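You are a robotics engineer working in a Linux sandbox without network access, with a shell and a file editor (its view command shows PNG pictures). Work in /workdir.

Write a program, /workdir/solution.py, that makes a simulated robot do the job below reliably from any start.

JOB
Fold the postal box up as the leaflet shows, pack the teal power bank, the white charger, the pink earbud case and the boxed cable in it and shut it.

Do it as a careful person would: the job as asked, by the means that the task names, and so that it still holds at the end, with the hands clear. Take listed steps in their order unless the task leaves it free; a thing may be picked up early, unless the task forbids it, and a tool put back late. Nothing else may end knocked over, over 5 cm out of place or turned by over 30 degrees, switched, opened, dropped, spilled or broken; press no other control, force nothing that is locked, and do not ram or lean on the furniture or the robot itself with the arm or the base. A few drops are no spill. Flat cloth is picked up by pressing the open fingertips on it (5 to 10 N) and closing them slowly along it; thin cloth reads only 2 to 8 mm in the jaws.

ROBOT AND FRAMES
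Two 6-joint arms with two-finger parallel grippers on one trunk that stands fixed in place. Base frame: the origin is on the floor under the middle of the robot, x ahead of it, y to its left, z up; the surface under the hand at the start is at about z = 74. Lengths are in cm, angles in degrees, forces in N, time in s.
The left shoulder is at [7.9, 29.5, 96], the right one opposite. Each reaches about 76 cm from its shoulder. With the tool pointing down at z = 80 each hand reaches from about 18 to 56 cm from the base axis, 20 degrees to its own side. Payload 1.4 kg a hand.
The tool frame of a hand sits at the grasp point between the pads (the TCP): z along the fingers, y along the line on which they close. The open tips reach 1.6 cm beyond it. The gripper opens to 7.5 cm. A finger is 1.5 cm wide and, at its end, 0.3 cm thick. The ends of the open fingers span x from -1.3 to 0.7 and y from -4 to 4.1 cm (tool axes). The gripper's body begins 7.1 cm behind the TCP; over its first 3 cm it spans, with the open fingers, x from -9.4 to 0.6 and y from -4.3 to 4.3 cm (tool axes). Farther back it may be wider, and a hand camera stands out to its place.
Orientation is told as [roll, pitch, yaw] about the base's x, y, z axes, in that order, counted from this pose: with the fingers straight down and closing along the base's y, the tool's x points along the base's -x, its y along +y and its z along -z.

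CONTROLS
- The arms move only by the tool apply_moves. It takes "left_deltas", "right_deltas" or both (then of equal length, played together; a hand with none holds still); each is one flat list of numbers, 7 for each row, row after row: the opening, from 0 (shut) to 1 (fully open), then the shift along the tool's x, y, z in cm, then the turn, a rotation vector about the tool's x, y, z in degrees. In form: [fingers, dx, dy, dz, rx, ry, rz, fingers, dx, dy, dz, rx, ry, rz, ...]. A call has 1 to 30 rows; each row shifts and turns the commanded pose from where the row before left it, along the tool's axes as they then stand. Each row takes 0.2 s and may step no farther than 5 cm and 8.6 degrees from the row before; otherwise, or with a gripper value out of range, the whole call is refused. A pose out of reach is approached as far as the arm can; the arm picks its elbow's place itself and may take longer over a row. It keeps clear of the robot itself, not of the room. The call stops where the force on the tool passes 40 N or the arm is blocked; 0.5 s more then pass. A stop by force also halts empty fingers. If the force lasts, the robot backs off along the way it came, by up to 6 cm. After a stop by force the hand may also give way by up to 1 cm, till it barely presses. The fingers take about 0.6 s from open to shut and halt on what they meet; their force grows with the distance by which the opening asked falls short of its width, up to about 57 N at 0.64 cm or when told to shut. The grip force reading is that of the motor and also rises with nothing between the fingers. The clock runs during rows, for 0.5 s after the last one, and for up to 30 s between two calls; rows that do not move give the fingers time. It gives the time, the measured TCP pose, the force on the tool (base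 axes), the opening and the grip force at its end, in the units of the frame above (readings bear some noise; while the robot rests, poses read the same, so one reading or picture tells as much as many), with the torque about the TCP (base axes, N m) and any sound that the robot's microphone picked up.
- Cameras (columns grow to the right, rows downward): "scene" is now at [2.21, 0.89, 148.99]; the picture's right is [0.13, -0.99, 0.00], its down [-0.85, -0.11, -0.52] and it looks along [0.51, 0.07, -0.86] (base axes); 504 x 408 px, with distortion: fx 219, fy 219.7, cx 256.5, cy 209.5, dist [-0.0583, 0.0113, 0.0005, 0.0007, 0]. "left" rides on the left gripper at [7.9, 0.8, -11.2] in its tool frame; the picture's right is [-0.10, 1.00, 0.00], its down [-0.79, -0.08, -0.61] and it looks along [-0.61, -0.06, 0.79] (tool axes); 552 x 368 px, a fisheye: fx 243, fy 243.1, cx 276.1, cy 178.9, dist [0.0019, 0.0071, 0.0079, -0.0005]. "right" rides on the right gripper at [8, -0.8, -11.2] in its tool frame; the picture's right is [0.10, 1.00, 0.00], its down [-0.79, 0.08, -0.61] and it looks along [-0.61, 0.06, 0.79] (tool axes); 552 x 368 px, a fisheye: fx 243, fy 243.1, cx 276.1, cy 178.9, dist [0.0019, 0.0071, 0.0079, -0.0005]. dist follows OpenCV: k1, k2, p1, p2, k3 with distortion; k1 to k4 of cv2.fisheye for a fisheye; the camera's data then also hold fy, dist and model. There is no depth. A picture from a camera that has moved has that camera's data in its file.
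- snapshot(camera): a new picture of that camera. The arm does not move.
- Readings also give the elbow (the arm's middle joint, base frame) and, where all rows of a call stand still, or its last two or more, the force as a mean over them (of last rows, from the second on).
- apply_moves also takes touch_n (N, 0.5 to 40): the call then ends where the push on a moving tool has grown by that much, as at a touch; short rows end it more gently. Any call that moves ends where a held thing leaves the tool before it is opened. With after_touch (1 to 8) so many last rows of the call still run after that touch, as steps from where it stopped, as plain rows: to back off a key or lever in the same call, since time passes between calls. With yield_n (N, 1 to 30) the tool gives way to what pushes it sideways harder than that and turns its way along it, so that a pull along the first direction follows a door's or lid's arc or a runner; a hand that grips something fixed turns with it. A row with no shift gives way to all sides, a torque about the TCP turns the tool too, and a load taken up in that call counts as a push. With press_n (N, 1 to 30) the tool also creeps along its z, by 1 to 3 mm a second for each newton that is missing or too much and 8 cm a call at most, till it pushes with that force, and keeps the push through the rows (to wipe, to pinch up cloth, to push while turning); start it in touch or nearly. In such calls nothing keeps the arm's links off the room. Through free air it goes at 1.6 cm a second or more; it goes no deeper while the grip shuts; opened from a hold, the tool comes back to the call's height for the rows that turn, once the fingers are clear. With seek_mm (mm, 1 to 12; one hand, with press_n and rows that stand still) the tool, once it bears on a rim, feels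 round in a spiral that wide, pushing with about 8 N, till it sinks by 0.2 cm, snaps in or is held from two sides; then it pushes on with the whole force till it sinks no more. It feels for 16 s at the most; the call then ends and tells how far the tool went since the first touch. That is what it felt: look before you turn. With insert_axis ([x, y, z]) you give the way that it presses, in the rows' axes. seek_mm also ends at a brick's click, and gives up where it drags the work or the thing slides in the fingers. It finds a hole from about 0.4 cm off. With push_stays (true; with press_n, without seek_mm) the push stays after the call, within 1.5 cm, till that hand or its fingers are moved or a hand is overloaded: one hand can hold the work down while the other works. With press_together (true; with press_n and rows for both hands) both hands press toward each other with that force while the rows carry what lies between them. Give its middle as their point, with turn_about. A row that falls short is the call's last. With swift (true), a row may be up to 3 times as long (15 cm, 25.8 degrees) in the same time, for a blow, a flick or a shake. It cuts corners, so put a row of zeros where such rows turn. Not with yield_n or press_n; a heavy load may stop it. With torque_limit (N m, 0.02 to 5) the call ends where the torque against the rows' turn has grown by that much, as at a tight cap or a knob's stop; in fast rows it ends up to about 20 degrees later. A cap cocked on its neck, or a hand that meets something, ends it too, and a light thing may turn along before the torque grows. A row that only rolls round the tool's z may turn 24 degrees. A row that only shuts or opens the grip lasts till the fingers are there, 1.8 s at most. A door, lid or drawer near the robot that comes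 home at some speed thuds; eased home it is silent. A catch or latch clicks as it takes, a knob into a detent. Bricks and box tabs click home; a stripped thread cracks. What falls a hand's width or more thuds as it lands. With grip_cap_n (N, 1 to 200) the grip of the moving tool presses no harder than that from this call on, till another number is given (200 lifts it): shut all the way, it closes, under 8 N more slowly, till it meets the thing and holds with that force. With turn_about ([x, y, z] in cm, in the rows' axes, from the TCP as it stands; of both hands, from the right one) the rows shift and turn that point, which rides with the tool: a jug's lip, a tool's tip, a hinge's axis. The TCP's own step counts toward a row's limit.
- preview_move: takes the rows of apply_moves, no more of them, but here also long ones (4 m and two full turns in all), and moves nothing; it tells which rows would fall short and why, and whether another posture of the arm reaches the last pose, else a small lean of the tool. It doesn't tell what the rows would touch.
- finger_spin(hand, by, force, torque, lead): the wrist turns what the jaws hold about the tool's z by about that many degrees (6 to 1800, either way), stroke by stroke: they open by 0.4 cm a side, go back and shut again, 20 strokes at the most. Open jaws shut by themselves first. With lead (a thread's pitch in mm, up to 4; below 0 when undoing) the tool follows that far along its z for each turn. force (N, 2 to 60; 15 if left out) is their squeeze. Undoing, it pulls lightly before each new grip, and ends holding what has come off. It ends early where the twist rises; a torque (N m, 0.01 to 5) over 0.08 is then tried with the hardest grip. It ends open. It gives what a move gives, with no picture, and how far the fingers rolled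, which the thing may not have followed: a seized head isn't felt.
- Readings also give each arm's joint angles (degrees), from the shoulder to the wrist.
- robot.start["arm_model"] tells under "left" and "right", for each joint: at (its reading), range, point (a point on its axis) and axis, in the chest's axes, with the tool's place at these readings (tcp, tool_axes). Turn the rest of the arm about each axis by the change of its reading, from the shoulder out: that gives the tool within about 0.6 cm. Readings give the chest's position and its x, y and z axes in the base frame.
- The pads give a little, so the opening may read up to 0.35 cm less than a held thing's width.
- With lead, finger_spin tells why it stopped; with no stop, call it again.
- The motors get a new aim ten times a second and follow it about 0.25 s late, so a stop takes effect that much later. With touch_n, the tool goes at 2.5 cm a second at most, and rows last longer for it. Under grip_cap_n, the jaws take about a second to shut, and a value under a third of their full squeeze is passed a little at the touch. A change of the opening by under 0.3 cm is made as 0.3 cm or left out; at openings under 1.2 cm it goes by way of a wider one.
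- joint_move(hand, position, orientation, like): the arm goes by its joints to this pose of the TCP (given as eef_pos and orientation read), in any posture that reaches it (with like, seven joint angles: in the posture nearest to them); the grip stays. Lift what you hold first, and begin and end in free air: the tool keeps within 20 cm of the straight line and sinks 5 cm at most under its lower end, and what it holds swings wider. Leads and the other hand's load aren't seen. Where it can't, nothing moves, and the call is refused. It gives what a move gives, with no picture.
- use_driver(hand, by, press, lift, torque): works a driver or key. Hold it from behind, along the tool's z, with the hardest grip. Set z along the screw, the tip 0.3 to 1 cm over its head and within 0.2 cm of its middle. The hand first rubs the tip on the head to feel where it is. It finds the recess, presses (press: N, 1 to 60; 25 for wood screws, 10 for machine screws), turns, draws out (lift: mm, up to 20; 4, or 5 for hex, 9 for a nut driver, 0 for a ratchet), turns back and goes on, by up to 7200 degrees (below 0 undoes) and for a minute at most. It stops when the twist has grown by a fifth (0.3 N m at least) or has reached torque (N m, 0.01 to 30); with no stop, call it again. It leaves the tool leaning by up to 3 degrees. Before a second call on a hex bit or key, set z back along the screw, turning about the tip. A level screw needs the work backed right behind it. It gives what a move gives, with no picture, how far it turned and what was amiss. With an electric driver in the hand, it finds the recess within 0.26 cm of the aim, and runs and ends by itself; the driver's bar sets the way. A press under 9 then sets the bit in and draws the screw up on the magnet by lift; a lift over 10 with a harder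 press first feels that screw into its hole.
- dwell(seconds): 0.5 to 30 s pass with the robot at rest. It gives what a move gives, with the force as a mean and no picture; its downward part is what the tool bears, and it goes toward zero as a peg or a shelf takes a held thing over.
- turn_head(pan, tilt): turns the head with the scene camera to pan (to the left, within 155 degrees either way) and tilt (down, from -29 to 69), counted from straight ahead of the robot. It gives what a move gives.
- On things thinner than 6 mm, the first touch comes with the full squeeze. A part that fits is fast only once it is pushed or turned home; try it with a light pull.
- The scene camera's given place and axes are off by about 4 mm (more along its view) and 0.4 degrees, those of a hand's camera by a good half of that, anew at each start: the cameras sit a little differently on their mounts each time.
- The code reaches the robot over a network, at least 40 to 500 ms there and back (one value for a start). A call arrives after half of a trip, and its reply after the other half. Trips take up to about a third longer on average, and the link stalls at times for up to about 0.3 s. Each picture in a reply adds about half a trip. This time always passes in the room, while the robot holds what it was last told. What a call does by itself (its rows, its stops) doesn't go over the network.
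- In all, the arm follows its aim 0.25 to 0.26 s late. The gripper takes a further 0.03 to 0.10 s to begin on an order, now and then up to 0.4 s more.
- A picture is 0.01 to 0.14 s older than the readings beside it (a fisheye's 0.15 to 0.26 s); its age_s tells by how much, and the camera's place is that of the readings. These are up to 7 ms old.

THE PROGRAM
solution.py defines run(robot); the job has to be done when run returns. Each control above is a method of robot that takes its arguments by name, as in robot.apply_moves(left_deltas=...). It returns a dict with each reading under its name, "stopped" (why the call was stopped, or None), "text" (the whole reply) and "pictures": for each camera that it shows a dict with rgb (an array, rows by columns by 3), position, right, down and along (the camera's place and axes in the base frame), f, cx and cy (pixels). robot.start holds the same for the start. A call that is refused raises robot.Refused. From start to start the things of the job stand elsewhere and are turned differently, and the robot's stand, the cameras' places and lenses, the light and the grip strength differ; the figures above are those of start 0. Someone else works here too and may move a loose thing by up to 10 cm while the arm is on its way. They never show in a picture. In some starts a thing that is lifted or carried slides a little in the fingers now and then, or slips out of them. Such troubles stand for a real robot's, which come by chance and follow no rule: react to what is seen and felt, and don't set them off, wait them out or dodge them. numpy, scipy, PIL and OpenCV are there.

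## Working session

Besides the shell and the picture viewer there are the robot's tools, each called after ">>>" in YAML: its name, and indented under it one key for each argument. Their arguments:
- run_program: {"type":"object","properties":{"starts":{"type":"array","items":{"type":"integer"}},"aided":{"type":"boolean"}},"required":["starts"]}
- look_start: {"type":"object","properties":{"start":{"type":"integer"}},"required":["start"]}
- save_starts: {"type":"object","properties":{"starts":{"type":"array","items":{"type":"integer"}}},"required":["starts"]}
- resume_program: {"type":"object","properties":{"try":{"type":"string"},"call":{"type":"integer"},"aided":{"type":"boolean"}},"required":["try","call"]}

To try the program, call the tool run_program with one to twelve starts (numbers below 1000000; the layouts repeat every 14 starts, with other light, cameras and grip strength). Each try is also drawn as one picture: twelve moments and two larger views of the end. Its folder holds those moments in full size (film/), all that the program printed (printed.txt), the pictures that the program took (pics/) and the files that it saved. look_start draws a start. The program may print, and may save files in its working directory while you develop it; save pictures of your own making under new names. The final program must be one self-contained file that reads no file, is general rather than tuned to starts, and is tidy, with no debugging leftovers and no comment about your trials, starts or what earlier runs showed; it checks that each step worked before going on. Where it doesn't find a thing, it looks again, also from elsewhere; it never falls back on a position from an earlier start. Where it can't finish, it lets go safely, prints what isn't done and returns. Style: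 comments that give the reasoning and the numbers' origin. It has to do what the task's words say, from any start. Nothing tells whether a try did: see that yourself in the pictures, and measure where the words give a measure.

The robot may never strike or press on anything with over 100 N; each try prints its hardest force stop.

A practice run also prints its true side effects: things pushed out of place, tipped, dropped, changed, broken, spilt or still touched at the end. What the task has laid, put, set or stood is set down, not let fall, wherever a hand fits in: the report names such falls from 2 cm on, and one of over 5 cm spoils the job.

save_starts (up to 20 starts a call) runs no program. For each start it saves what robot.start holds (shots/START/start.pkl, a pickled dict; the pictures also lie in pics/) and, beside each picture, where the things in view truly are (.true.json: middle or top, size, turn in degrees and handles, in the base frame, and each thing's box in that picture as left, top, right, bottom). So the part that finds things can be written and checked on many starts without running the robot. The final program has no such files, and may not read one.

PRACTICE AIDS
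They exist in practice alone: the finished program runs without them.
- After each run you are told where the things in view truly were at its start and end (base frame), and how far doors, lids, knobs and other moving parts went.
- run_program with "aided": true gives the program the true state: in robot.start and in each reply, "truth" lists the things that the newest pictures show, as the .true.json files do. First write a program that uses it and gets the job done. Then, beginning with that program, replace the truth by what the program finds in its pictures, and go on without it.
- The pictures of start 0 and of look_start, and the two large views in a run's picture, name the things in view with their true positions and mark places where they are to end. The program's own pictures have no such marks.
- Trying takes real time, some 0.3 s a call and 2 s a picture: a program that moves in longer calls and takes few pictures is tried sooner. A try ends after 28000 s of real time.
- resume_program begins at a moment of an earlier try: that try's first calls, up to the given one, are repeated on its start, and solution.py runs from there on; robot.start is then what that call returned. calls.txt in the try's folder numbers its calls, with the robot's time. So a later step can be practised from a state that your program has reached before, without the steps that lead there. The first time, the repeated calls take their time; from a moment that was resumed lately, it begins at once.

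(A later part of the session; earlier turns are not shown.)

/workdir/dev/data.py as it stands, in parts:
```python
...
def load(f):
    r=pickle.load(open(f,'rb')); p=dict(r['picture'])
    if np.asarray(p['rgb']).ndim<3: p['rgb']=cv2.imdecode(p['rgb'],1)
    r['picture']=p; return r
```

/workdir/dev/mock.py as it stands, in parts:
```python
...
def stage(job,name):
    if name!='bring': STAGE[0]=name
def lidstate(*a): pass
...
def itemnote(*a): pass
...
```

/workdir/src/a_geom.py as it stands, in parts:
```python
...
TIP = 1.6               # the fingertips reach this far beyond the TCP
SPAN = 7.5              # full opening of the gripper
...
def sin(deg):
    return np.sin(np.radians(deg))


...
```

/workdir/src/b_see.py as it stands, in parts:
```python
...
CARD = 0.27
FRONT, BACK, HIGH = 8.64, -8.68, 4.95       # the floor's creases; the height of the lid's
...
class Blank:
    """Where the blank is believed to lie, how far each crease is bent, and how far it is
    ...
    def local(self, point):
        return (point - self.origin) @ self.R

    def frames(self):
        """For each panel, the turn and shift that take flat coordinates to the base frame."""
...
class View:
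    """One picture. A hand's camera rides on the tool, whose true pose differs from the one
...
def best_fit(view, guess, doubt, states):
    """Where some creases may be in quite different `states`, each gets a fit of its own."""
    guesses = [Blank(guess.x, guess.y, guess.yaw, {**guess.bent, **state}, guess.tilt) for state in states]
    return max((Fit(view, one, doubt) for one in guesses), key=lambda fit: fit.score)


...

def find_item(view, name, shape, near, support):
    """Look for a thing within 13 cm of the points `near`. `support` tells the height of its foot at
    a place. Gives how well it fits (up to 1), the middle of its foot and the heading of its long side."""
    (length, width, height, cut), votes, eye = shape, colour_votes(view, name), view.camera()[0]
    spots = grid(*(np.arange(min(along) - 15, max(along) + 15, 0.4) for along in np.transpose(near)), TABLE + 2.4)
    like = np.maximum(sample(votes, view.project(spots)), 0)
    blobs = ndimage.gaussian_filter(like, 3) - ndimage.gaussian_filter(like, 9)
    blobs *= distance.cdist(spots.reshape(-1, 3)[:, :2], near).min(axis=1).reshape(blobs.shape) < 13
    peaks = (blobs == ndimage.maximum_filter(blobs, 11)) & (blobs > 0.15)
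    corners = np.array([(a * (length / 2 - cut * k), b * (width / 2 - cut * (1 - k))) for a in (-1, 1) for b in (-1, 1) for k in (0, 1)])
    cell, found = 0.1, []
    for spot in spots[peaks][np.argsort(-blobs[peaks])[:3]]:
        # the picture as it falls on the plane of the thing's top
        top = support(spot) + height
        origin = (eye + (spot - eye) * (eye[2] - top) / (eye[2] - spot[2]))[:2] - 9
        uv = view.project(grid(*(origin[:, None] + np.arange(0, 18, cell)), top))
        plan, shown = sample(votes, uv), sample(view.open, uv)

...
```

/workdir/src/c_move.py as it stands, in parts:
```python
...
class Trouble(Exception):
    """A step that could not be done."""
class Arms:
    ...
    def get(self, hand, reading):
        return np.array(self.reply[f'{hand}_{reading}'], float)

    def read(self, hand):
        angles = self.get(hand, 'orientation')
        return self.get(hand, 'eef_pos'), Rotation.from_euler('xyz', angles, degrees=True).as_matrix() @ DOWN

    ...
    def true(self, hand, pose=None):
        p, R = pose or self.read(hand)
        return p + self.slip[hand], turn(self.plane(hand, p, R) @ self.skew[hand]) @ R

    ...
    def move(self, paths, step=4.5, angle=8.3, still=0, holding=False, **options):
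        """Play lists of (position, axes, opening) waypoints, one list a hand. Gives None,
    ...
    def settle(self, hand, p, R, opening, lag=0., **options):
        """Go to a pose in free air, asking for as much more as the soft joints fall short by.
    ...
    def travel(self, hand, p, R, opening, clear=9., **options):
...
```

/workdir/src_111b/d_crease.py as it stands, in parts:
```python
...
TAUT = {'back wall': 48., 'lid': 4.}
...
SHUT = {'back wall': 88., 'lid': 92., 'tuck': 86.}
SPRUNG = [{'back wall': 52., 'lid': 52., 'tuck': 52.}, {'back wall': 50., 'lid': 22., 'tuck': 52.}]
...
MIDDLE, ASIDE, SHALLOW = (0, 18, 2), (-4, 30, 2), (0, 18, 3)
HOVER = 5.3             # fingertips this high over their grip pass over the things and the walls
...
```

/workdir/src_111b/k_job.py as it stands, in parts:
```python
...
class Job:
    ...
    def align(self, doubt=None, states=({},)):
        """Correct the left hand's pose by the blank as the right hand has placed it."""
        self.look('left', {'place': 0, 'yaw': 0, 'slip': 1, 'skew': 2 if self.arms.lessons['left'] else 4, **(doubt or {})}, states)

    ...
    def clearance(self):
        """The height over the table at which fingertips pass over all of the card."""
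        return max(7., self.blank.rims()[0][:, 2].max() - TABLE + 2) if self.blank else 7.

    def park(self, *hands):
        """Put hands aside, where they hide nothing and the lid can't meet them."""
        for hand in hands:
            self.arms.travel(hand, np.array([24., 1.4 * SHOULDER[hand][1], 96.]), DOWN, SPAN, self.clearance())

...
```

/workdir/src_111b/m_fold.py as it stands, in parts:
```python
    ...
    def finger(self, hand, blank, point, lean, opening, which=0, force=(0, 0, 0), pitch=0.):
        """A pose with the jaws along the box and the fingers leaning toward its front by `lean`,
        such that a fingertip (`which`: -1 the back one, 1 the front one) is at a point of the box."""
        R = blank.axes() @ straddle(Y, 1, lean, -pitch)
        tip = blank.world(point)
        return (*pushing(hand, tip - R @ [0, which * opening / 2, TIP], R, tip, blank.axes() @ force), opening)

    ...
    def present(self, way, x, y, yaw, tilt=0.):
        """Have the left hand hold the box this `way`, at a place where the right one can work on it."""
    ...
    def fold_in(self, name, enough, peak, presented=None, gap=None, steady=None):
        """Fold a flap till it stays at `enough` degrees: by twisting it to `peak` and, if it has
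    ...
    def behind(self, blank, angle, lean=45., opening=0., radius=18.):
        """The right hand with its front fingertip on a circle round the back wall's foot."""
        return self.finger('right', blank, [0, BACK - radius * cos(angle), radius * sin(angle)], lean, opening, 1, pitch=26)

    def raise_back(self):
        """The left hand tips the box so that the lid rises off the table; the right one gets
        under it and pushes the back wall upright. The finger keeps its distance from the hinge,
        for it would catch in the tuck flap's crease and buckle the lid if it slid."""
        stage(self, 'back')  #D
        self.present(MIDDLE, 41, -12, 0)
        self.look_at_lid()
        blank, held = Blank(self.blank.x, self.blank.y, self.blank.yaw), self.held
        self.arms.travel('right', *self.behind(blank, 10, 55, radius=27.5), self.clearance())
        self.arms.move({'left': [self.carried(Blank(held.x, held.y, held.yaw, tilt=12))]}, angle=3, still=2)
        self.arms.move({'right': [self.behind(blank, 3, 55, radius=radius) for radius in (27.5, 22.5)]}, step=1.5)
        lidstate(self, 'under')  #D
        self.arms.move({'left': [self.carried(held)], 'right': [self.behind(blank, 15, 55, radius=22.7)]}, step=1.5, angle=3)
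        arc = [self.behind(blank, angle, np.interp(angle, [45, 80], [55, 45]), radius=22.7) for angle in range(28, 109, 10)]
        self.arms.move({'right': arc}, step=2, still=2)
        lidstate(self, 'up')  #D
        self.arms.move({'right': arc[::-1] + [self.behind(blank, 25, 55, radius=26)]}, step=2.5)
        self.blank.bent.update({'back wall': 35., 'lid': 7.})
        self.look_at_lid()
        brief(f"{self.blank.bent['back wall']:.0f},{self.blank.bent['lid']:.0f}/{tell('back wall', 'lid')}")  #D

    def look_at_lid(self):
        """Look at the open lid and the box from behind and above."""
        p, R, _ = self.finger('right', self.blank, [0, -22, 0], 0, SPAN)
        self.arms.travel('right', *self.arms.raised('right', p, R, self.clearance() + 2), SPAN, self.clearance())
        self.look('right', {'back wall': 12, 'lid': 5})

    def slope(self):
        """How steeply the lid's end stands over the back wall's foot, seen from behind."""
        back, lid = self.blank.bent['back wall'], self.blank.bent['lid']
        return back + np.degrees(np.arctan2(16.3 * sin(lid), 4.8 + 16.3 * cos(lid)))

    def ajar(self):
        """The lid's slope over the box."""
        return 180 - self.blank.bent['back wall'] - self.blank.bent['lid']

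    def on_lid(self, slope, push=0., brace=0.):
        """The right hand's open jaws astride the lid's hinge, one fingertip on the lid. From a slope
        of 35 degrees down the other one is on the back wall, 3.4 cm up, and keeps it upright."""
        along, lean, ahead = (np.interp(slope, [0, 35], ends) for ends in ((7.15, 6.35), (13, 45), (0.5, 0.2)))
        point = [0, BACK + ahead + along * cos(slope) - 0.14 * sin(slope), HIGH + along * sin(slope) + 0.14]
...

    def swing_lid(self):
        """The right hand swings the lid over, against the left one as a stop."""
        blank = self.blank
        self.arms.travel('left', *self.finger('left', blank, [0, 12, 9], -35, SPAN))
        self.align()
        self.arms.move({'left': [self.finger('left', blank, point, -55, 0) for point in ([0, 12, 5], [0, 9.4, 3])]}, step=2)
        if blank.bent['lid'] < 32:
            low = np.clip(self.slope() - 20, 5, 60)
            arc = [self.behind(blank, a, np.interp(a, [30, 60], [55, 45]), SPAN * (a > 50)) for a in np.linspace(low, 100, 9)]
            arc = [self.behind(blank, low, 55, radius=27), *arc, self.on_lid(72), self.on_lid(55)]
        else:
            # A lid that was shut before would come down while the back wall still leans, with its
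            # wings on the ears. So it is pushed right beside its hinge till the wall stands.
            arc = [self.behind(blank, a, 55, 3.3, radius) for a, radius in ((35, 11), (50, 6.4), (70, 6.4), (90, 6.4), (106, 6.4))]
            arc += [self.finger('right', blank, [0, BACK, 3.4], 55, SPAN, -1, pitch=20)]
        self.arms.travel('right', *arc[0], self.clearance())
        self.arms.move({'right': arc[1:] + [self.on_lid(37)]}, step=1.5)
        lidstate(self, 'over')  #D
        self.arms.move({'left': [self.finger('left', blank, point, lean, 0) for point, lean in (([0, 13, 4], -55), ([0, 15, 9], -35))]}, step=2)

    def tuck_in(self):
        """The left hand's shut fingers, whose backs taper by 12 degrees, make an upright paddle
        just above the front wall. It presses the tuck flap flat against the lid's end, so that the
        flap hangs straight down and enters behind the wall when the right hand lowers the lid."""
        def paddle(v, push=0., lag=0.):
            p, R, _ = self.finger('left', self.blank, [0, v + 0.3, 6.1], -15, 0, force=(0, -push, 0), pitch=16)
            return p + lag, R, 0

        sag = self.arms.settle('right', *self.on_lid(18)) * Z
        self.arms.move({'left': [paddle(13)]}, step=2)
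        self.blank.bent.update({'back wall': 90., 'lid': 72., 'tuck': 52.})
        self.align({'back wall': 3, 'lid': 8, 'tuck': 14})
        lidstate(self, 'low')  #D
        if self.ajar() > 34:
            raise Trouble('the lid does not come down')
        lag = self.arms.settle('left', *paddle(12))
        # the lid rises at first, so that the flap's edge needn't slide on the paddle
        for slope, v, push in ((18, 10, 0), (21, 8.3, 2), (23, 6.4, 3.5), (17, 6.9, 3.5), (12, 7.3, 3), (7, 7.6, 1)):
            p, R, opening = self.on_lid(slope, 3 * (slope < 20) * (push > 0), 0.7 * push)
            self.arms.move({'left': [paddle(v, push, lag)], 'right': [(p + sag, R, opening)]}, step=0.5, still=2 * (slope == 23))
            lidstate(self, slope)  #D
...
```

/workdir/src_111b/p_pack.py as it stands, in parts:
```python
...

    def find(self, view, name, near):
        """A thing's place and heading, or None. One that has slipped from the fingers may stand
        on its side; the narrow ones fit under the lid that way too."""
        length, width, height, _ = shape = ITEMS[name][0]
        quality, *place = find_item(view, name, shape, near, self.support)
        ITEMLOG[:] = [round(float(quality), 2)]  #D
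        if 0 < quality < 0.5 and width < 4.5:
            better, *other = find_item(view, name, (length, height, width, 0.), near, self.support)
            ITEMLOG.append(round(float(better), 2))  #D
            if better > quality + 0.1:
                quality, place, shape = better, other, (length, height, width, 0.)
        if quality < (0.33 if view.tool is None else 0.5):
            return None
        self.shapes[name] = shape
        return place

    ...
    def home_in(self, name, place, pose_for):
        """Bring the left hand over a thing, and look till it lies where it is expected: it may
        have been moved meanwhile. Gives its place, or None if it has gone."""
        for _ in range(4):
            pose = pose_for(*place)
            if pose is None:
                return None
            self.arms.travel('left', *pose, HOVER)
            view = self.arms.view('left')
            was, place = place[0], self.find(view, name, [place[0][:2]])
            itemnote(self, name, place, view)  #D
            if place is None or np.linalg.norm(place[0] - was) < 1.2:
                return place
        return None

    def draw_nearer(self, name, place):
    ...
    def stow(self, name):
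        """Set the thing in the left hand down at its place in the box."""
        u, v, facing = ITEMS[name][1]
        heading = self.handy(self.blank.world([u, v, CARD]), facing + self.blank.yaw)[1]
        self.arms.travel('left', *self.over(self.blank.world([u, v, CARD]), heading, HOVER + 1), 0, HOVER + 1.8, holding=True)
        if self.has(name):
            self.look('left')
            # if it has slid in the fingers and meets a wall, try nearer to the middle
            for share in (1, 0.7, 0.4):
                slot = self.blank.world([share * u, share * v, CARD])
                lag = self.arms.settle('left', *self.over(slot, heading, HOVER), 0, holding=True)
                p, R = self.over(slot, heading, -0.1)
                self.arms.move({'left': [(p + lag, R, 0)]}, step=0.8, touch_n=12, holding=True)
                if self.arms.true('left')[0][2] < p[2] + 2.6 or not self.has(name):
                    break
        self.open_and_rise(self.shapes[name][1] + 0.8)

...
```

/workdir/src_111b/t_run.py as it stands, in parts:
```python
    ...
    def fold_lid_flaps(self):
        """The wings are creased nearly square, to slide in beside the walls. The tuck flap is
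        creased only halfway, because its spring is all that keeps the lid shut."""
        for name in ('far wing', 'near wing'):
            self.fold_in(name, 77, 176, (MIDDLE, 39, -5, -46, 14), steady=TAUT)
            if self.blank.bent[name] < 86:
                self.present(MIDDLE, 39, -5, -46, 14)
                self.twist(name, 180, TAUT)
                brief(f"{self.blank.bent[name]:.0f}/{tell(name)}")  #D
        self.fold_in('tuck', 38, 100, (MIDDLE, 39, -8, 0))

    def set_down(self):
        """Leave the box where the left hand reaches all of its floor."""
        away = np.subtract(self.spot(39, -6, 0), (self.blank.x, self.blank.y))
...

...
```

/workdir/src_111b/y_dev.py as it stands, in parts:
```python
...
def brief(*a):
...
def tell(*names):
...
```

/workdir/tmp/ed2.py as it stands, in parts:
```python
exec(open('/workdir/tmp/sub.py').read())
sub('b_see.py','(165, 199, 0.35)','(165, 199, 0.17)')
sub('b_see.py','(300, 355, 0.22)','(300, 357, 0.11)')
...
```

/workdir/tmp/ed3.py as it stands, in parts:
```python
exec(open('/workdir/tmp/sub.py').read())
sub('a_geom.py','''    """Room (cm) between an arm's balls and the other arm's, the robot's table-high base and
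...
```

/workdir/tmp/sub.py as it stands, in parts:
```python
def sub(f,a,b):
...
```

```bash
cd /workdir; grep -h "^under.*\] \[" runs/111_*/detail.txt | grep -v "w[0-9]" | cut -c1-120; awk '/== back/{c++} /== far wing/{if(c)exit} c>=1' runs/111_start44/detail.txt | cut -c1-220; echo; awk '/== shut/{c++} c>=1' runs/111_start44/detail.txt | cut -c1-200 | head -30
```

```text
under -2,-1,0 | 0,0? | 90,88? [ 0. -1. -2.] [ 1. -0.  1.] [41.4, -10.9] 0 11
under -2,-1,0 | 0,0? | 88,89 [-0.  2.  1.] [1. 0. 1.] [41.6, -12.4] 0 11
under -1,-1,0 | 1,0 | 90?,89? [ 1. -2. -1.] [ 1. -1.  5.] [41.0, -11.9] 0 11
under -2,-1,0 | 0,0 | 88?,89? [ 1. -2. -1.] [-0. -1.  2.] [41.5, -12.5] 0 12
under -2,-1,0 | 0,0 | 90?,89? [ 1. -1. -2.] [ 2. -2.  2.] [41.7, -12.4] 0 12
under -2,-1,0 | 0,0 | 86?,89? [ 1. -2. -0.] [ 1. -1.  3.] [41.4, -11.6] 0 12
under -1,-1,0 | 0,0 | 89?,90? [ 0. -2. -1.] [-0. -1.  1.] [41.3, -11.6] 1 12
under -2,-1,0 | 1,0 | 88?,92? [ 1. -3.  1.] [ 1. -0.  0.] [41.8, -12.1] 0 11
under -2,-1,0 | 1,0 | 88?,89? [ 0. -1.  0.] [ 2. -1.  6.] [41.6, -12.0] 1 12
under -2,-1,0 | 0,0 | 90,89? [ 0. -1. -1.] [1. 0. 5.] [40.9, -11.7] 1 12
under -1,-1,0 | 1,0 | 90?,90? [ 1. -1. -3.] [ 2. -1.  0.] [41.0, -11.4] 0 11
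== back call 527
  v45 r c530 0.85 at 41.7,-12.4,-0 t0 err[0.1 0.4 0.8] [-2.4 -0.9 -0.4] [-0.1  0.2  0.3] back wall -0/0
   STOP raise_back<fold_back<run stopped in row 7 (right hand): force 40 N 
under -2,-1,0 | 0,0? | 88,89 [-0.  2.  1.] [1. 0. 1.] [41.6, -12.4] 0 11
up 58,64,-0 | 0,0 | 88,89? [ 0. -3.  1.] [-0.  1. -0.] [41.8, -12.5] 0 
  v46 r c547 0.80 at 41.7,-12.3,-0 t-1 err[ 0.   0.4 -0.1] [-2.4 -0.9 -0.5] [-0.1  0.2  0.3] back wall 25/22

== shut call 727
  v87 r c731 0.83 at 39.6,-6.9,-1 err[0.2 0.2 0.1] [-2.4 -1.  -1.1] [-0.1  0.2  0.3] back wall 23/19
  v88 l c734 0.78 at 39.6,-6.9,-1 err[0.2 0.2 0.1] [-0.  -5.7 -1.8] [-0.3 -0.1 -0.1]
   STOP swing_lid<shut<run stopped in row 7 (right hand): force 45 N 
over 55,64,48 | 82,87 | 88,89 [ 0. -7.  5.] [0. 4. 1.] [40.2, -4.5] 3 
  v89 l c748 0.67 at 39.6,-6.9,-1 err[  0.1 -10.9   0.1] [ 0.3 -4.  -2.6] [  0.3 -11.6   0.3] back wall 66/38 lid 47/46
low 39,46,48? | 81?,87? | 86,89 [-1. -2. -1.] [ 1. -0. -0.] [39.5, 4.0] -1 
SETBACK the lid does not come down 751
  v90 s c761 0.87 at 39.3,4.6,-2 err[-0.2  0.6 -0.8] back wall 33/23 lid 20/32 tuck 54/47
  v91 r c764 0.89 at 39.7,4.3,-2 err[ 0.2  0.3 -0.7] [-0.3 -2.2 -2.3] [-0.1  0.2  0.4] back wall 32/24 lid 20/32 tuck 54/47
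== shut call 764
  v92 l c768 0.87 at 39.6,3.0,0 err[ 0.1 -1.   1.3] [ 3.  -3.8 -1.7] [-0.8 -0.2  0.1] back wall 32/24 lid 20/32 tuck 54/47
  v93 r c779 0.85 at 39.7,-5.9,0 err[0.2 0.1 0.4] [-2.6 -1.1 -1.3] [-0.1  0.1  0.6] back wall 28/23 lid 26/31
  v94 l c782 0.78 at 39.7,-5.9,0 err[0.2 0.1 0.4] [-0.  -5.7 -2.4] [-0.2 -0.2 -0.2] lid 25/31
   STOP swing_lid<shut<run stopped in row 30 (right hand): force 45 N 
over 50,68,47 | 79,87 | 86,90 [ 2. -5.  3.] [-1.  5.  0.] [40.0, -2.1] 4 
  v95 l c795 0.63 at 39.7,-5.9,0 err[  0.4 -11.    0.4] [ 1.  -4.1 -2.5] [  1.7 -11.2  -0.2] back wall 89/37 lid 19/45
low 38,45,47? | 79?,87? | 85,89 [-1. -2. -0.] [ 1. -0.  0.] [39.3, 5.1] 0 
SETBACK the lid does not come down 798
  v96 s c808 0.86 at 39.1,5.4,-1 err[-0.2  0.2 -0.7] back wall 32/21 lid 17/30 tuck 55/47
  v97 r c811 0.86 at 39.6,5.4,-1 err[ 0.3  0.2 -0.5] [-0.  -2.6 -2.4] [-0.2  0.2  0.4] back wall 31/21 lid 18/30 tuck 55/47
== shut call 811
  v98 l c815 0.89 at 39.5,4.1,1 err[ 0.2 -1.1  1.5] [ 3.  -3.5 -1.7] [-0.8 -0.2  0. ] back wall 30/21 lid 18/30 tuck 55/47
  v99 r c826 0.82 at 40.0,-3.7,0 err[ 0.2  0.  -0.5] [-2.6 -1.  -1.2] [-0.1  0.1  0.6] back wall 28/21 lid 23/30
  v100 l c829 0.78 at 40.0,-3.7,0 err[ 0.2  0.  -0.5] [-0.2 -5.4 -2.7] [-0.  -0.2 -0.3] inner wall 105/99 lid 23/30
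over 48,70,47? | 74,87 | 86,94 [  2. -22.  19.] [-0. 12.  5.] [40.3, 1.0] 1 
  v101 l c842 0.65 at 40.0,-3.7,0 err[ 0.3 -9.8  1.5] [ 0.2 -1.3  0.1] [ 0.8 -9.9  0.3] back wall 65/41 lid 47/63
low 41,63,47? | 72?,87 | 85,90 [-1. -3.  1.] [ 1. -1.  0.] [39.7, 6.1] -1 
SETBACK the lid does not come down 845
```

```bash
cd /workdir; for s in 47 49 53; do echo "--- $s"; awk '/== shut/{c++} c>=1' runs/111_start$s/detail.txt | cut -c1-170 | head -44; done
```

```text
--- 47
== shut call 906
  v98 r c910 0.86 at 40.0,-7.0,-1 err[-0.3 -0.   0.5] [-1.4 -1.3 -0.1] [0.1 0.1 0.2] back wall 35/33
  v99 l c913 0.82 at 40.0,-7.0,-1 err[-0.3 -0.   0.5] [-2.7 -3.2 -3.1] [-0.7  0.3  0.6]
over 90,50,50 | 88,86 | 90,90 [-0. -3.  2.] [0. 1. 0.] [40.3, -6.2] -2 
  v100 l c926 0.81 at 40.0,-7.0,-1 err[-0.  -1.6  2.5] [-2.2 -1.7 -2.6] [-1.  -1.6  0.1] lid 70/70 tuck 47/50
low 90,70,50 | 88,87? | 90,90? [ 1. -3.  2.] [-0.  0.  0.] [40.0, -5.4] -3 
18 90,70,50 | 88,87? | 90,90? [-0.  0.  1.] [-1.  1.  1.] [40.0, -5.4] -3 
21 88,68,70 | 88,87? | 90,90? [-0. -2.  3.] [-2.  2.  0.] [40.0, -5.4] -3 
23 88,66,97 | 88,87? | 90,90? [ 1. -3.  3.] [-1.  4. -0.] [40.0, -5.4] -3 
17 90,65,96 | 88,87? | 90,90? [ 1. -7.  8.] [ 1.  2. -3.] [40.0, -5.2] -3 
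12 90,67,93 | 88,87? | 90,90? [-1. -8. 13.] [ 2.  2. -5.] [39.9, -4.8] -2 
7 90,75,85 | 88,87? | 90,90? [ 1. -5. 13.] [ 1.  2. -1.] [39.9, -4.8] -2 
pressed 91,87,21 | 88,87? | 91,90? [ 3. -5. 21.] [ 1. -1.  1.] [39.9, -4.7] -2 
  v101 l c964 0.76 at 38.4,-4.5,-1 err[-1.5  0.2  1.2] [-2.6 -3.  -2.5] [-1.5  0.3  0.4] back wall 94/85 lid 85/74 tuck 65/42
check 85,73,42 | 88,87? | 89,90? [2. 1. 1.] [ 1. -0.  0.] [39.9, -4.7] -2 
  v102 l c971 0.82 at 38.5,-4.4,-2 err[-1.2  0.2  1.1] [-2.8 -4.4 -2.8] [-1.5  0.4  0.4] lid 54/51 tuck 42/42
check 52,51,42 | 88,86 | 89,90? [0. 0. 0.] [ 2. -1. -0.] [39.7, -4.6] -3 
SETBACK the lid does not stay shut 974
  v103 s c982 0.90 at 40.2,-3.7,-0 err[0.5 0.9 2.5] back wall 47/52
  v104 r c985 0.79 at 39.9,-3.9,-1 err[0.2 0.7 2.4] [ 0.1 -1.1  1. ] [0.1 0.2 0.3]
== shut call 985
  v105 r c989 0.95 at 39.6,-4.4,-2 err[-0.1  0.2  1.4] [-1.4 -1.1 -0.3] [0.1 0.1 0.2] back wall 47/52 lid 56/51
  v106 l c992 0.80 at 39.6,-4.4,-2 err[-0.1  0.2  1.4] [-2.3 -3.8 -2.3] [-0.6  0.4  0.7]
over 82,63,42 | 88,87 | 89,89 [-2. -0.  1.] [-1.  0.  0.] [39.9, -3.9] -3 
  v107 l c1003 0.87 at 39.6,-4.4,-2 err[-0.3 -0.5  1.4] [-1.2 -1.8 -3.3] [-1.  -0.5  0.5] lid 72/73 tuck 35/42
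low 89,73,42 | 88,87? | 90,90? [-2. -1.  1.] [ 0.  0. -1.] [39.9, -3.9] -3 
18 89,73,43 | 88,87? | 90,90? [-1. -1.  1.] [-1.  2. -1.] [39.9, -3.9] -3 
21 86,74,64 | 88,87? | 90,90? [ 3. -3.  3.] [-1.  3. -0.] [39.9, -3.9] -3 
23 87,69,95 | 88,87? | 90,90? [-1. -4.  4.] [-1.  3. -1.] [39.9, -3.9] -3 
17 90,66,96 | 88,87? | 90,90? [-1. -6.  8.] [1. 2. 1.] [39.8, -3.6] -3 
12 90,70,100 | 88,87? | 90,90? [ 0. -4.  9.] [ 2.  2. -0.] [39.8, -3.2] -2 
7 87,84,93 | 88,87? | 89,90? [-1. -2.  2.] [0. 1. 1.] [39.8, -3.1] -2 
pressed 88,94,86 | 88,87? | 90,90? [ 2. -2. 13.] [ 1. -1.  0.] [39.8, -3.1] -2 
  v108 l c1040 0.75 at 38.5,-2.9,-2 err[-1.3  0.2  0.3] [-2.5 -4.4 -2.7] [-1.5  0.3  0.4] front wall 100/90 back wall 93/88 lid 89/95
check 88,95,86? | 88,87? | 90,90? [ 0.  0. -0.] [-0.  0.  0.] [39.8, -3.1] -2 
  v109 l c1047 0.75 at 38.4,-2.7,-2 err[0. 0. 0.] [-2.9 -4.  -3. ] [-1.5  0.4  0.3] front wall 102/90 back wall 93/88 lid 90/95
check 88,95,86? | 88,87? | 90,90? [ 0. -0. -0.] [-2. -0.  1.] [39.8, -3.1] -2 
--- 49
== shut call 716
  v77 r c720 0.86 at 39.8,-6.4,-0 err[ 0.4 -0.4 -0.2] [ 1.5 -2.9 -1.6] [-0.1  0.1  0.2] back wall 36/34
  v78 l c723 0.80 at 39.8,-6.4,-0 err[ 0.4 -0.4 -0.2] [-0.5 -1.1  0.1] [ 0.6 -0.4 -0. ] inner wall 107/100
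over 90,40,51? | 88,90 | 90,90 [ 1. -3.  1.] [-0.  0.  0.] [39.4, -5.3] 0 
  v79 l c735 0.74 at 39.8,-6.4,-0 err[ 0.4 -1.1 -0.2] [-0.4 -1.6  0.3] [ 0.5 -1.1  0.1] inner wall 108/100 lid 67/66 tuck 50/51
low 90,66,51 | 88,90? | 90,90? [ 1. -1.  2.] [ 0. -0.  0.] [39.4, -5.3] 0 
18 90,66,51 | 88,90? | 90,90? [ 1. -0.  2.] [-1.  2. -0.] [39.4, -5.3] 0 
21 90,63,69 | 88,90? | 90,90? [ 2. -2.  2.] [ 1.  2. -0.] [39.4, -5.3] 0 
23 90,59,99 | 88,90? | 90,90? [-1. -4.  4.] [-1.  3.  0.] [39.4, -5.3] 0 
17 90,65,94 | 88,90? | 90,90? [ 1. -6.  7.] [ 0.  3. -3.] [39.4, -5.3] 0 
12 90,66,93 | 88,90? | 90,90? [-1. -6. 10.] [0. 1. 0.] [39.3, -4.8] 0 
7 90,70,97 | 88,90? | 90,90? [-0. -5. 11.] [1. 2. 1.] [39.2, -4.2] 0 
pressed 88,90,-6 | 88,90? | 89,90? [ 0. -3. 14.] [ 1.  3. -1.] [39.2, -4.2] 0 
  v80 l c772 0.80 at 38.4,-3.9,-0 err[-0.8  0.3 -0.1] [ 3.5 -1.5  0.3] [-0.2 -0.5  0.1] inner wall 108/100 lid 91/70 tuck 82/23
check 84,70,23 | 88,90 | 89,89 [ 1. -0.  0.] [ 2.  1. -0.] [39.2, -4.2] 0 
  v81 l c779 0.81 at 38.5,-4.6,-0 err[-0.6 -0.4 -0.3] [ 0.3 -1.7 -0. ] [-0.2 -0.4  0.1] inner wall 108/100 lid 55/52 tuck 26/23
check 52,52,23 | 88,90 | 88,89 [ 1.  0. -0.] [-0. -0. -0.] [39.1, -4.2] 0 
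SETBACK the lid does not stay shut 782
  v82 s c790 0.88 at 39.3,-4.1,0 err[0.2 0.1 0.4] back wall 47/52 tuck 29/23
  v83 r c793 0.81 at 39.3,-4.3,0 err[ 0.2 -0.1  0.3] [ 3.  -0.9 -0.8] [-0.1  0.1  0.1] lid 57/52
== shut call 793
  v84 r c797 0.82 at 39.8,-3.9,-0 err[ 0.7  0.3 -0.2] [ 2.2 -2.7 -1.5] [-0.1  0.   0.2] back wall 45/52 lid 60/52
  v85 l c800 0.77 at 39.8,-3.9,-0 err[ 0.7  0.3 -0.2] [ 0.8 -1.5  0.3] [0.7 0.2 0.3] inner wall 108/100 back wall 44/52 lid 58/52
over 81,61,22 | 88,90 | 89,89 [-2. -1. -0.] [-1. -0.  0.] [39.2, -3.6] 0 
  v86 l c811 0.69 at 39.8,-3.9,-0 err[ 0.6 -0.3 -0.2] [-0.1 -1.  -0.4] [ 0.8 -0.3  0.3] inner wall 108/100 lid 72/72 tuck 18/22
low 88,72,22 | 88,90? | 89,89? [-2. -1.  1.] [ 2. -0. -0.] [39.2, -3.6] 0 
18 86,75,22 | 88,90? | 89,89? [-0. -1.  1.] [-0.  2.  1.] [39.2, -3.6] 0 
21 85,73,42 | 88,90? | 89,89? [ 1. -3.  3.] [ 2.  4. -0.] [39.1, -3.8] 1 
23 85,68,72 | 88,90? | 89,89? [ 2. -8.  7.] [-1.  7. -3.] [39.0, -3.8] 2 
17 88,70,76 | 88,90? | 90,89? [-0. -6.  7.] [ 0.  6. -3.] [39.0, -3.8] 2 
12 90,70,66 | 88,90? | 90,89? [-1. -7. 10.] [ 1.  7. -4.] [38.9, -3.7] 2 
7 86,82,31 | 88,90? | 89,89? [ 1. -7. 11.] [ 1.  8. -4.] [38.9, -3.7] 2 
pressed 91,88,12 | 88,90? | 90,89? [ 1. -6. 20.] [ 1. -1.  0.] [38.9, -3.7] 2 
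  v87 l c849 0.76 at 38.4,-4.3,1 err[-0.5 -0.6 -0.7] [ 0.1 -1.4 -0.1] [-0.2 -0.4  0.2] inner wall 108/100 lid 74/76 tuck 19/20
check 85,76,20 | 88,90? | 89,89? [ 1.  0. -1.] [ 1. -0.  0.] [38.9, -3.7] 2 
  v88 l c857 0.70 at 38.4,-4.3,1 err[-0.4 -0.6 -0.7] [ 0.2 -1.3 -0.5] [-0.1 -0.6  0.2] inner wall 108/100 lid 71/76 tuck 14/20
low 85,76,20 | 88,90? | 89,89? [ 1.  0. -0.] [1. 0. 0.] [38.8, -3.7] 2 
18 85,75,23 | 88,90? | 89,89? [-1. -0.  1.] [-1.  0.  1.] [38.8, -3.7] 2 
21 85,72,48 | 88,90? | 89,89? [ 1. -4.  3.] [-1.  6. -1.] [38.8, -3.7] 3 
23 84,68,78 | 88,90? | 89,89? [ 2. -6.  6.] [-1.  6. -2.] [38.8, -3.7] 3 
17 88,70,80 | 88,90? | 89,89? [ 0. -6.  8.] [ 2.  5. -4.] [38.8, -3.7] 3 
12 90,69,74 | 88,90? | 90,89? [ 0. -8. 10.] [ 1.  6. -6.] [38.7, -3.7] 3 
7 86,80,37 | 88,90? | 89,89? [ 0. -9. 15.] [ 1.  8. -6.] [38.7, -3.7] 3 
pressed 91,88,10 | 88,90? | 90,89? [ 0. -5. 17.] [ 0.  1. -1.] [38.7, -3.7] 3 
--- 53
== shut call 820
  v91 r c824 0.85 at 38.3,-7.5,1 err[-0.1 -0.3  0.2] [ 0.4 -2.5 -4.3] [-0.1 -0.1  0.2] back wall 37/35
  v92 l c827 0.82 at 38.3,-7.5,1 err[-0.1 -0.3  0.2] [ 0.1  1.3 -0.2] [-0.   0.4 -0.2]
over 90,44,51 | 89,88 | 90,90 [-1. -1.  2.] [-1.  1.  1.] [38.4, -6.7] 1 
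  v93 l c840 0.79 at 38.3,-7.5,1 err[-0.1 -0.9  0.2] [ 0.6  1.3 -0. ] [-0.4 -0.1 -0.3] lid 69/68 tuck 47/51
low 90,68,51 | 89,88? | 90,90? [-0. -2.  2.] [ 0.  1. -0.] [38.4, -6.6] 1 
18 90,68,51 | 89,88? | 90,90? [-1. -1.  2.] [-1.  2.  0.] [38.4, -6.6] 1 
21 89,67,72 | 89,88? | 90,90? [-1. -1.  2.] [1. 2. 0.] [38.4, -6.6] 1 
23 88,65,97 | 89,88? | 90,90? [-2. -4.  3.] [-2.  4. -1.] [38.4, -6.6] 1 
17 90,66,97 | 89,88? | 90?,90? [ 1. -5.  8.] [ 1.  2. -4.] [38.2, -6.3] 1 
12 90,69,97 | 89,88? | 90?,90? [ 1. -6. 10.] [ 1.  2. -3.] [38.2, -5.8] 1 
7 87,85,91 | 89,88? | 90,90? [ 0. -2.  5.] [ 0.  0. -1.] [38.2, -5.8] 1 
pressed 89,93,85 | 89,88? | 90,90? [ 0. -3. 12.] [ 1. -1. -0.] [38.2, -5.8] 1 
  v94 l c878 0.70 at 38.0,-7.2,1 err[0. 0. 0.] [-1.2  1.6 -0.2] [-0.1  0.7 -0.4] back wall 97/88 lid 92/94 tuck 73/84
check 88,94,84 | 89,88? | 90,90? [ 0. -0. -0.] [ 1.  0. -0.] [38.2, -5.8] 1 
  v95 l c885 0.75 at 37.9,-5.8,1 err[0. 0. 0.] [-0.   1.4 -0.2] [-0.1  0.7 -0.1] lid 90/94 tuck 64/84
check 88,94,84 | 89,88? | 90,90? [-0. -0. -0.] [ 1. -0. -0.] [38.2, -5.8] 1 
```

```bash
cd /workdir; cat > tmp/ed4.py <<'E'
exec(open('/workdir/tmp/sub.py').read())
# wings
sub('t_run.py','''        for name in ('far wing', 'near wing'):
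            self.fold_in(name, 77, 176, (MIDDLE, 39, -5, -46, 14), steady=TAUT)
            if self.blank.bent[name] < 86:
                self.present(MIDDLE, 39, -5, -46, 14)
''','''        for name, place in (('far wing', (39, -5, -46, 14)), ('near wing', (43.5, -5, -44, 17))):
            self.fold_in(name, 77, 176, (MIDDLE, *place), steady=TAUT)
            if self.blank.bent[name] < 86:
                self.present(MIDDLE, *place)
''')
# items
sub('b_see.py','''def find_item(view, name, shape, near, support):
    """Look for a thing within 13 cm of the points `near`. `support` tells the height of its foot at
    a place. Gives how well it fits (up to 1), the middle of its foot and the heading of its long side."""
''','''def find_item(view, name, shape, near, support, edge=0.):
    """Look for a thing on the table, which begins at x = `edge`, within 13 cm of the points `near`.
    `support` tells the height of its foot at a place. Gives how well it fits (up to 1), the
    middle of its foot and the heading of its long side."""
''')
sub('b_see.py','''& (blobs > 0.15)
''','''& (blobs > 0.15) & (spots[..., 0] > edge)
''')
sub('p_pack.py','''    def find(self, view, name, near):
        """A thing's place and heading, or None. One that has slipped from the fingers may stand
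        on its side; the narrow ones fit under the lid that way too."""
''','''    def find(self, view, name, near):
        """A thing's place and heading, or None. One that has slipped from the fingers may stand
        on its side; the narrow ones fit under the lid that way too. In clear view a thing fits
        by 0.6 or more; less will do from afar, or just where it was expected."""
''')
sub('p_pack.py','shape, near, self.support)\n        ITEMLOG[:]','shape, near, self.support, self.edge)\n        ITEMLOG[:]')
sub('p_pack.py','(length, height, width, 0.), near, self.support)','(length, height, width, 0.), near, self.support, self.edge)')
sub('p_pack.py','''        if quality < (0.33 if view.tool is None else 0.5):
''','''        if quality < 0.3 or quality < 0.47 and view.tool and np.linalg.norm(place[0][:2] - near[0]) > 2.5:
''')
sub('p_pack.py','''        for _ in range(4):
            pose = pose_for(*place)
            if pose is None:
                return None
            self.arms.travel('left', *pose, HOVER)
            view = self.arms.view('left')
            was, place = place[0], self.find(view, name, [place[0][:2]])
            itemnote(self, name, place, view)  #D
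            if place is None or np.linalg.norm(place[0] - was) < 1.2:
                return place
        return None
''','''        higher = 0
        for _ in range(5):
            pose = pose_for(*place)
            if pose is None or higher > 5:
                break
            self.arms.travel('left', pose[0] + higher * Z, *pose[1:], HOVER)
            view = self.arms.view('left')
            found = self.find(view, name, [place[0][:2]])
            itemnote(self, name, found, view)  #D
            if found is None:
                higher += 2.5       # from there the hand hides and shades less
            elif np.linalg.norm(found[0] - place[0]) < 1.2:
                return found
            place = found or place
        return None
''')
sub('p_pack.py',"heading, HOVER + 1), 0, HOVER + 1.8, holding=True)","heading, HOVER + 1), 0, HOVER + 3.5, holding=True)")
# back wall
sub('m_fold.py','''        self.arms.move({'right': [self.behind(blank, 3, 55, radius=radius) for radius in (27.5, 22.5)]}, step=1.5)
''','''        if self.arms.move({'right': [self.behind(blank, 7, 55, radius=radius) for radius in (27.5, 22.6)]}, step=1.5):
            raise Trouble('the right hand does not get under the lid')
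''')
s=open('/workdir/src/m_fold.py').read(); i=s.index('    def swing_lid')
s=s[:i]+'''    def swing_lid(self):
        """The right hand swings the lid over, against the left one as a stop."""
        blank = self.blank
        self.arms.travel('left', *self.finger('left', blank, [0, 12, 9], -35, SPAN))
        self.align()
        self.arms.move({'left': [self.finger('left', blank, point, -55, 0) for point in ([0, 12, 5], [0, 9.4, 3])]}, step=2)
        if blank.bent['lid'] < 17:
            low = np.clip(self.slope() - 20, 5, 60)
            arc = [self.behind(blank, a, np.interp(a, [30, 60], [55, 45]), SPAN * (a > 50)) for a in np.linspace(low, 100, 9)]
            arc = [self.behind(blank, low, 55, radius=27), *arc, self.on_lid(72), self.on_lid(55)]
        else:
            # A lid whose hinge is creased already would come down while the back wall still leans,
            # with its wings on the ears. So it is pushed right beside the hinge till the wall stands.
            low = np.clip(self.slope() - 25, 18, 35)
            arc = [self.behind(blank, a, 55, 3.3, radius) for a, radius in ((low, 18), (low, 11), (50, 6.4), (70, 6.4), (90, 6.4), (106, 6.4))]
            arc += [self.finger('right', blank, [0, BACK, 3.4], 55, SPAN, -1, pitch=20)]
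        self.arms.travel('right', *arc[0], self.clearance())
        stopped = self.arms.move({'right': arc[1:] + [self.on_lid(37)]}, step=1.5)
        lidstate(self, 'over')  #D
        self.arms.move({'left': [self.finger('left', blank, point, lean, 0) for point, lean in (([0, 13, 4], -55), ([0, 15, 9], -35))]}, step=2)
        if stopped and 'force' in stopped:
            raise Trouble('the lid has jammed')

    def tuck_in(self, reach):
        """The left hand's shut fingers, whose backs taper by 12 degrees, make an upright paddle.
        The tuck flap's edge sticks to it and is carried in and down, till the flap hangs straight
        behind the front wall; for that the soft arm aims at v = `reach`. The right hand then pushes
        the lid down past the paddle. Gives the right hand's poses, now that its offset is known."""
        def paddle(v, z, push=0., lag=0.):
            p, R, _ = self.finger('left', self.blank, [0, v + 0.3, z], -15, 0, force=(0, -push, 0), pitch=16)
            return p + lag, R, 0

        def felt():
            p, R = self.arms.true('right')
            _, v, z = self.blank.local(p + R @ [0, SPAN / 2, TIP])
            return np.degrees(np.arctan2(z - HIGH - 0.14 + high, v - BACK - 0.35))

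        def lid(slope, push=0., brace=2.):
            p, R, opening = self.on_lid(slope, push, brace)
            return p + sag - high * Z, R, opening

        sag, high = self.arms.settle('right', *self.on_lid(17)) * Z, 0.
        self.arms.move({'left': [paddle(13, 6.1)]}, step=2)
        self.blank.bent.update({'back wall': 90., 'lid': 70., 'tuck': 50.})
        self.align({'back wall': 3, 'lid': 8, 'tuck': 14, 'slip': 1.5})
        lidstate(self, f'low {self.ajar():.0f} {felt():.0f}')  #D
        if self.ajar() > 34:
            raise Trouble('the lid does not come down')
        high = np.clip(6.8 * sin(self.ajar() - felt()), -0.4, 1.)      # how much higher the finger is than it reads
        F, t = self.blank.frames()['tuck']
        _, v, z = self.blank.local(F @ [0, -33.9, CARD / 2] + t)
        z = max(z - 1.5, 6)
        lag = self.arms.settle('left', *paddle(v + 1.8, z))
        self.arms.move({'left': [paddle(v, z, 0, lag), paddle(v - 1.3, z, 2, lag)], 'right': [lid(self.ajar()), lid(self.ajar() + 2, 0, 3)]}, step=0.5)
        lidstate(self, f'edge {v:.1f} {z:.1f}')  #D
        self.arms.move({'left': [paddle(reach, 6, 3.5, lag)], 'right': [lid(24, 0, 3)]}, step=0.4, still=2)
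        lidstate(self, f'bent {felt():.0f}')  #D
        # the flap drags on the paddle with some 4 N, which takes 10 N at the right finger
        for push in (4, 7, 9, 11, 13, 15, 16):
            self.arms.move({'right': [lid(felt() - 3, push)]}, step=0.3, still=1)
            lidstate(self, f'push {push} {felt():.0f}')  #D
            if felt() < 9:
                break
        # lower than this, a flap that has stayed outside would lose its crease
        self.arms.move({'left': [paddle(reach + 0.8, 6, 0, lag), paddle(12, 6.5, 0, lag)], 'right': [lid(max(felt(), 7)), lid(7)]}, step=0.6)
        lidstate(self, f'out {felt():.0f}')  #D
        return lid

    def check_lid(self, *states):
        """Measure how far the lid stands open."""
        p, R, _ = self.finger('left', self.blank, [0, 16, 9], -35, 0)
        self.arms.move({'left': [(p, R, None), (p, R, SPAN)]}, step=2)
        self.align({'back wall': 3, 'lid': 6, 'tuck': 6, 'slip': 1.5}, states)
        lidstate(self, 'check')  #D
        brief(f"ajar {self.ajar():.0f}/{tell('back wall', 'lid', 'tuck')}")  #D
        return self.ajar()

    def shut(self):
        """The lid has no catch. The tuck flap is in if the lid stays down when the finger on it
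        is lifted; only then is it pressed home."""
        stage(self, 'shut')  #D
        if self.ajar() > 20:
            self.set_down()
            self.park('left')
            self.look_at_lid()
            if self.slope() < 20:
                self.raise_back()
                self.set_down()
                self.look_at_lid()
            self.states = [{}, SHUT, *SPRUNG]
            self.swing_lid()
        else:
            self.arms.travel('left', *self.finger('left', self.blank, [0, 16, 9], -35, SPAN))
            self.arms.travel('right', *self.on_lid(60))
            self.arms.move({'right': [self.on_lid(37)]}, step=1.5)
        lid = self.on_lid
        for reach in (6.4, 6., 6.3, None):
            if self.ajar() < 18:
                break
            if reach is None:
                raise Trouble('the tuck flap does not go in')
            lid = self.tuck_in(reach)
            self.arms.move({'right': [lid(20), lid(37)]}, step=0.8)
            self.check_lid({**SHUT, 'lid': 85.}, {**SPRUNG[0], 'back wall': 86.})
        self.arms.move({'right': [lid(20), lid(10, 0, 2)]}, step=1)
        self.arms.move({'right': [lid(4, 4, 2), lid(-1, 15, 2)]}, step=0.4, still=3)
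        lidstate(self, 'pressed')  #D
        self.arms.move({'right': [lid(2), lid(20)]}, step=0.8)
        self.arms.move({'right': [self.on_lid(37), self.on_lid(70), self.behind(self.blank, 75, 45, SPAN, 14)]}, step=1.5)
        if self.check_lid(SHUT, SPRUNG[0]) > 4:
            raise Trouble('the lid does not stay shut')
'''
open('/workdir/src/m_fold.py','w').write(s)
E
python tmp/ed4.py
cat > tmp/u9.py <<'E'
exec(open('/workdir/dev/off.py').read()); exec(open('/workdir/dev/data.py').read())
for s,ks,g0 in ((47,(101,102),100),(47,(108,109),107),(49,(80,81),79),(49,(87,),86),(53,(94,95),93)):
  T=[]
  for f in sorted(glob.glob(f'runs/111_start{s}/v*.pkl'))[::4]:
    r=load(f)
    if r['cam']=='left' and len(T)<4: View(r['picture'],T,(),r['tool'],r['opening'],r['skew'],r['slip'],r['mount'])
  g=load(f'runs/111_start{s}/v{g0:03d}.pkl')['guess']
  for k in ks:
    r=load(f'runs/111_start{s}/v{k:03d}.pkl'); st=r['start']; t=r['truth']; out=[]
    for state in (SHUT,{**SHUT,'lid':85.},{'back wall':86,'lid':70,'tuck':50},{**SPRUNG[0],'back wall':86.},SPRUNG[0]):
        v=View(r['picture'],list(T),r['limbs'],r['tool'],r['opening'],st[4:7],st[7:10],r['mount'])
        doubt={**r['doubt'],'place':0,'yaw':0,'slip':1.5,'skew':2,'back wall':3,'lid':6,'tuck':6}
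        F=best_fit(v,Blank(g['x'],g['y'],g['yaw'],g['bent']),doubt,[state]); b=F.blank.bent
        out.append(f"{F.score:.0f} {F.share:.2f} {b['back wall']:.0f},{b['lid']:.0f},{b['tuck']:.0f} {F.view.slip}|")
    print(s,k,[round(t.get(n,-1)) for n in ('back wall','lid','tuck')],*out)
E
python tmp/u9.py; M=5 SHUT=39,-7,0,35,7 python dev/mock.py 22 20;  M=5 SHUT=40,-4,0,22,28 python dev/mock.py 22 20; M=5 SHUT=38,-10,0,52,52 python dev/mock.py 22 20; cat rm.sh
```

```text
47 101 [85, 74, 42] 172 0.73 90,90,86 [-0.4 -1.9  0.7]| 179 0.73 88,82,86 [-0.4 -1.9  0.5]| 193 0.82 87,70,49 [-0.7 -1.9  0.6]| 187 0.81 88,69,49 [-0.7 -1.9  0.6]| 142 0.58 53,102,54 [-1.7 -0.7  1.5]|
47 102 [52, 51, 42] 311 0.70 49,53,82 [-0.5 -2.2  0.5]| 364 0.83 56,44,52 [-0.5 -2.2  0.5]| 372 0.83 48,54,43 [-0.5 -2.2  0.5]| 381 0.83 55,45,51 [-0.5 -2.2  0.5]| 395 0.83 53,47,51 [-0.5 -2.2  0.4]|
47 108 [88, 95, -1] 216 0.78 89,92,86 [-0.4 -1.1  0.2]| 215 0.78 89,90,86 [-0.5 -1.1  0.2]| 204 0.69 87,77,49 [-0.4 -0.8  0.8]| 195 0.67 88,72,52 [-0.6  0.  -1. ]| 197 0.63 53,113,51 [-0.4 -0.9  0.3]|
47 109 [88, 95, -1] 210 0.77 88,91,86 [-0.3 -1.2  0.2]| 208 0.77 90,90,86 [-0.3 -1.2  0.2]| 203 0.70 88,76,50 [-0.3 -1.   0.7]| 198 0.70 87,76,52 [-0.3 -1.   0.7]| 187 0.65 53,105,52 [-0.3 -0.1 -1.2]|
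49 80 [84, 70, 23] 140 0.80 88,92,86 [ 1.2 -2.9  0.1]| 138 0.79 89,91,86 [ 1.2 -3.   0.2]| 131 0.63 85,67,50 [ 0.3 -1.5  0.7]| 143 0.74 88,66,52 [ 0.9 -2.   0.2]| 112 0.61 53,97,53 [-1.  -0.1  1.6]|
49 81 [52, 52, 23] 295 0.73 49,54,84 [ 1.  -2.2  0.1]| 338 0.71 87,-0,72 [ 0.7 -2.3  0.1]| 358 0.81 49,54,26 [ 0.9 -2.2  0.1]| 363 0.81 51,51,28 [ 0.8 -2.1  0.1]| 376 0.81 52,50,31 [ 0.8 -2.1  0.1]|
49 87 [85, 76, 20] 161 0.71 87,81,86 [ 1.8 -0.   0.2]| 163 0.71 88,80,86 [ 1.8 -0.   0.2]| 167 0.75 87,73,19 [ 1.7 -0.   0.3]| 161 0.76 88,72,19 [ 1.7 -0.   0.3]| 94 0.51 53,93,37 [-0.2  6.9  1.2]|
53 94 [88, 94, 84] 215 0.75 88,91,86 [ 0.4 -1.3 -0.5]| 223 0.75 89,89,86 [ 0.5 -1.2 -0. ]| 197 0.65 87,79,50 [-0.1 -1.   0.2]| 208 0.72 90,89,50 [ 0.5 -1.2 -0.1]| 193 0.65 53,118,51 [ 0.3 -1.2 -0.4]|
53 95 [88, 94, 84] 229 0.78 88,90,86 [ 0.5 -1.1 -0. ]| 227 0.77 89,89,86 [ 0.5 -1.1 -0. ]| 202 0.63 87,74,50 [ 0.3 -1.  -0.1]| 195 0.69 87,79,52 [ 0.2 -1.  -0.1]| 200 0.64 52,111,51 [ 0.2 -0.9 -0.2]|
ajar 7/?,?,? ajar 0/?,?,? calls 28 time 64
The box is folded, packed and shut.
ajar 7/?,?,? ajar 0/?,?,? calls 27 time 60
The box is folded, packed and shut.
ajar 7/?,?,? ajar 0/?,?,? calls 27 time 59
The box is folded, packed and shut.
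#!/bin/bash
# rm.sh TRY:CALL[:first] ... : builds solution.py from tmp/e.py for several resumed moments
cd /workdir; python - "$@" <<'P'
import sys,json
M=[]
for a in sys.argv[1:]:
    t,c,*f=a.split(':'); c=int(c)
    S=[d for d in map(json.loads,open(f'runs/{t}/states.txt')) if d['calls']<=c][-1]
    clock=[float(l.split()[1]) for l in open(f'runs/{t}/calls.txt') if l.split()[0]==str(c)][0]
    M.append((clock,c,f[0] if f else None,S)); print(t,c,clock,S['calls'])
open('tmp/r.py','w').write(f'MOMENTS = {M}\n'+open('tmp/e.py').read())
P
./mk.sh tmp/r.py
```

```bash
cd /workdir; python - <<'E'
exec(open('/workdir/tmp/sub.py').read())
sub('m_fold.py','SPRUNG[0]) > 4:','SPRUNG[0]) > 6:')
E
cat tmp/e.py; ./rm.sh 111_start49:716:shut 111_start47:906:shut 111_start44:727:shut
```

```text
OPTIONS = dict(loud=False, steps=False, maxstops=12, maxcalls=1400, lids=True, states=True, maxsetbacks=2)
111_start49 716 1037.2 716
111_start47 906 1205.1 906
111_start44 727 964.8 727
```

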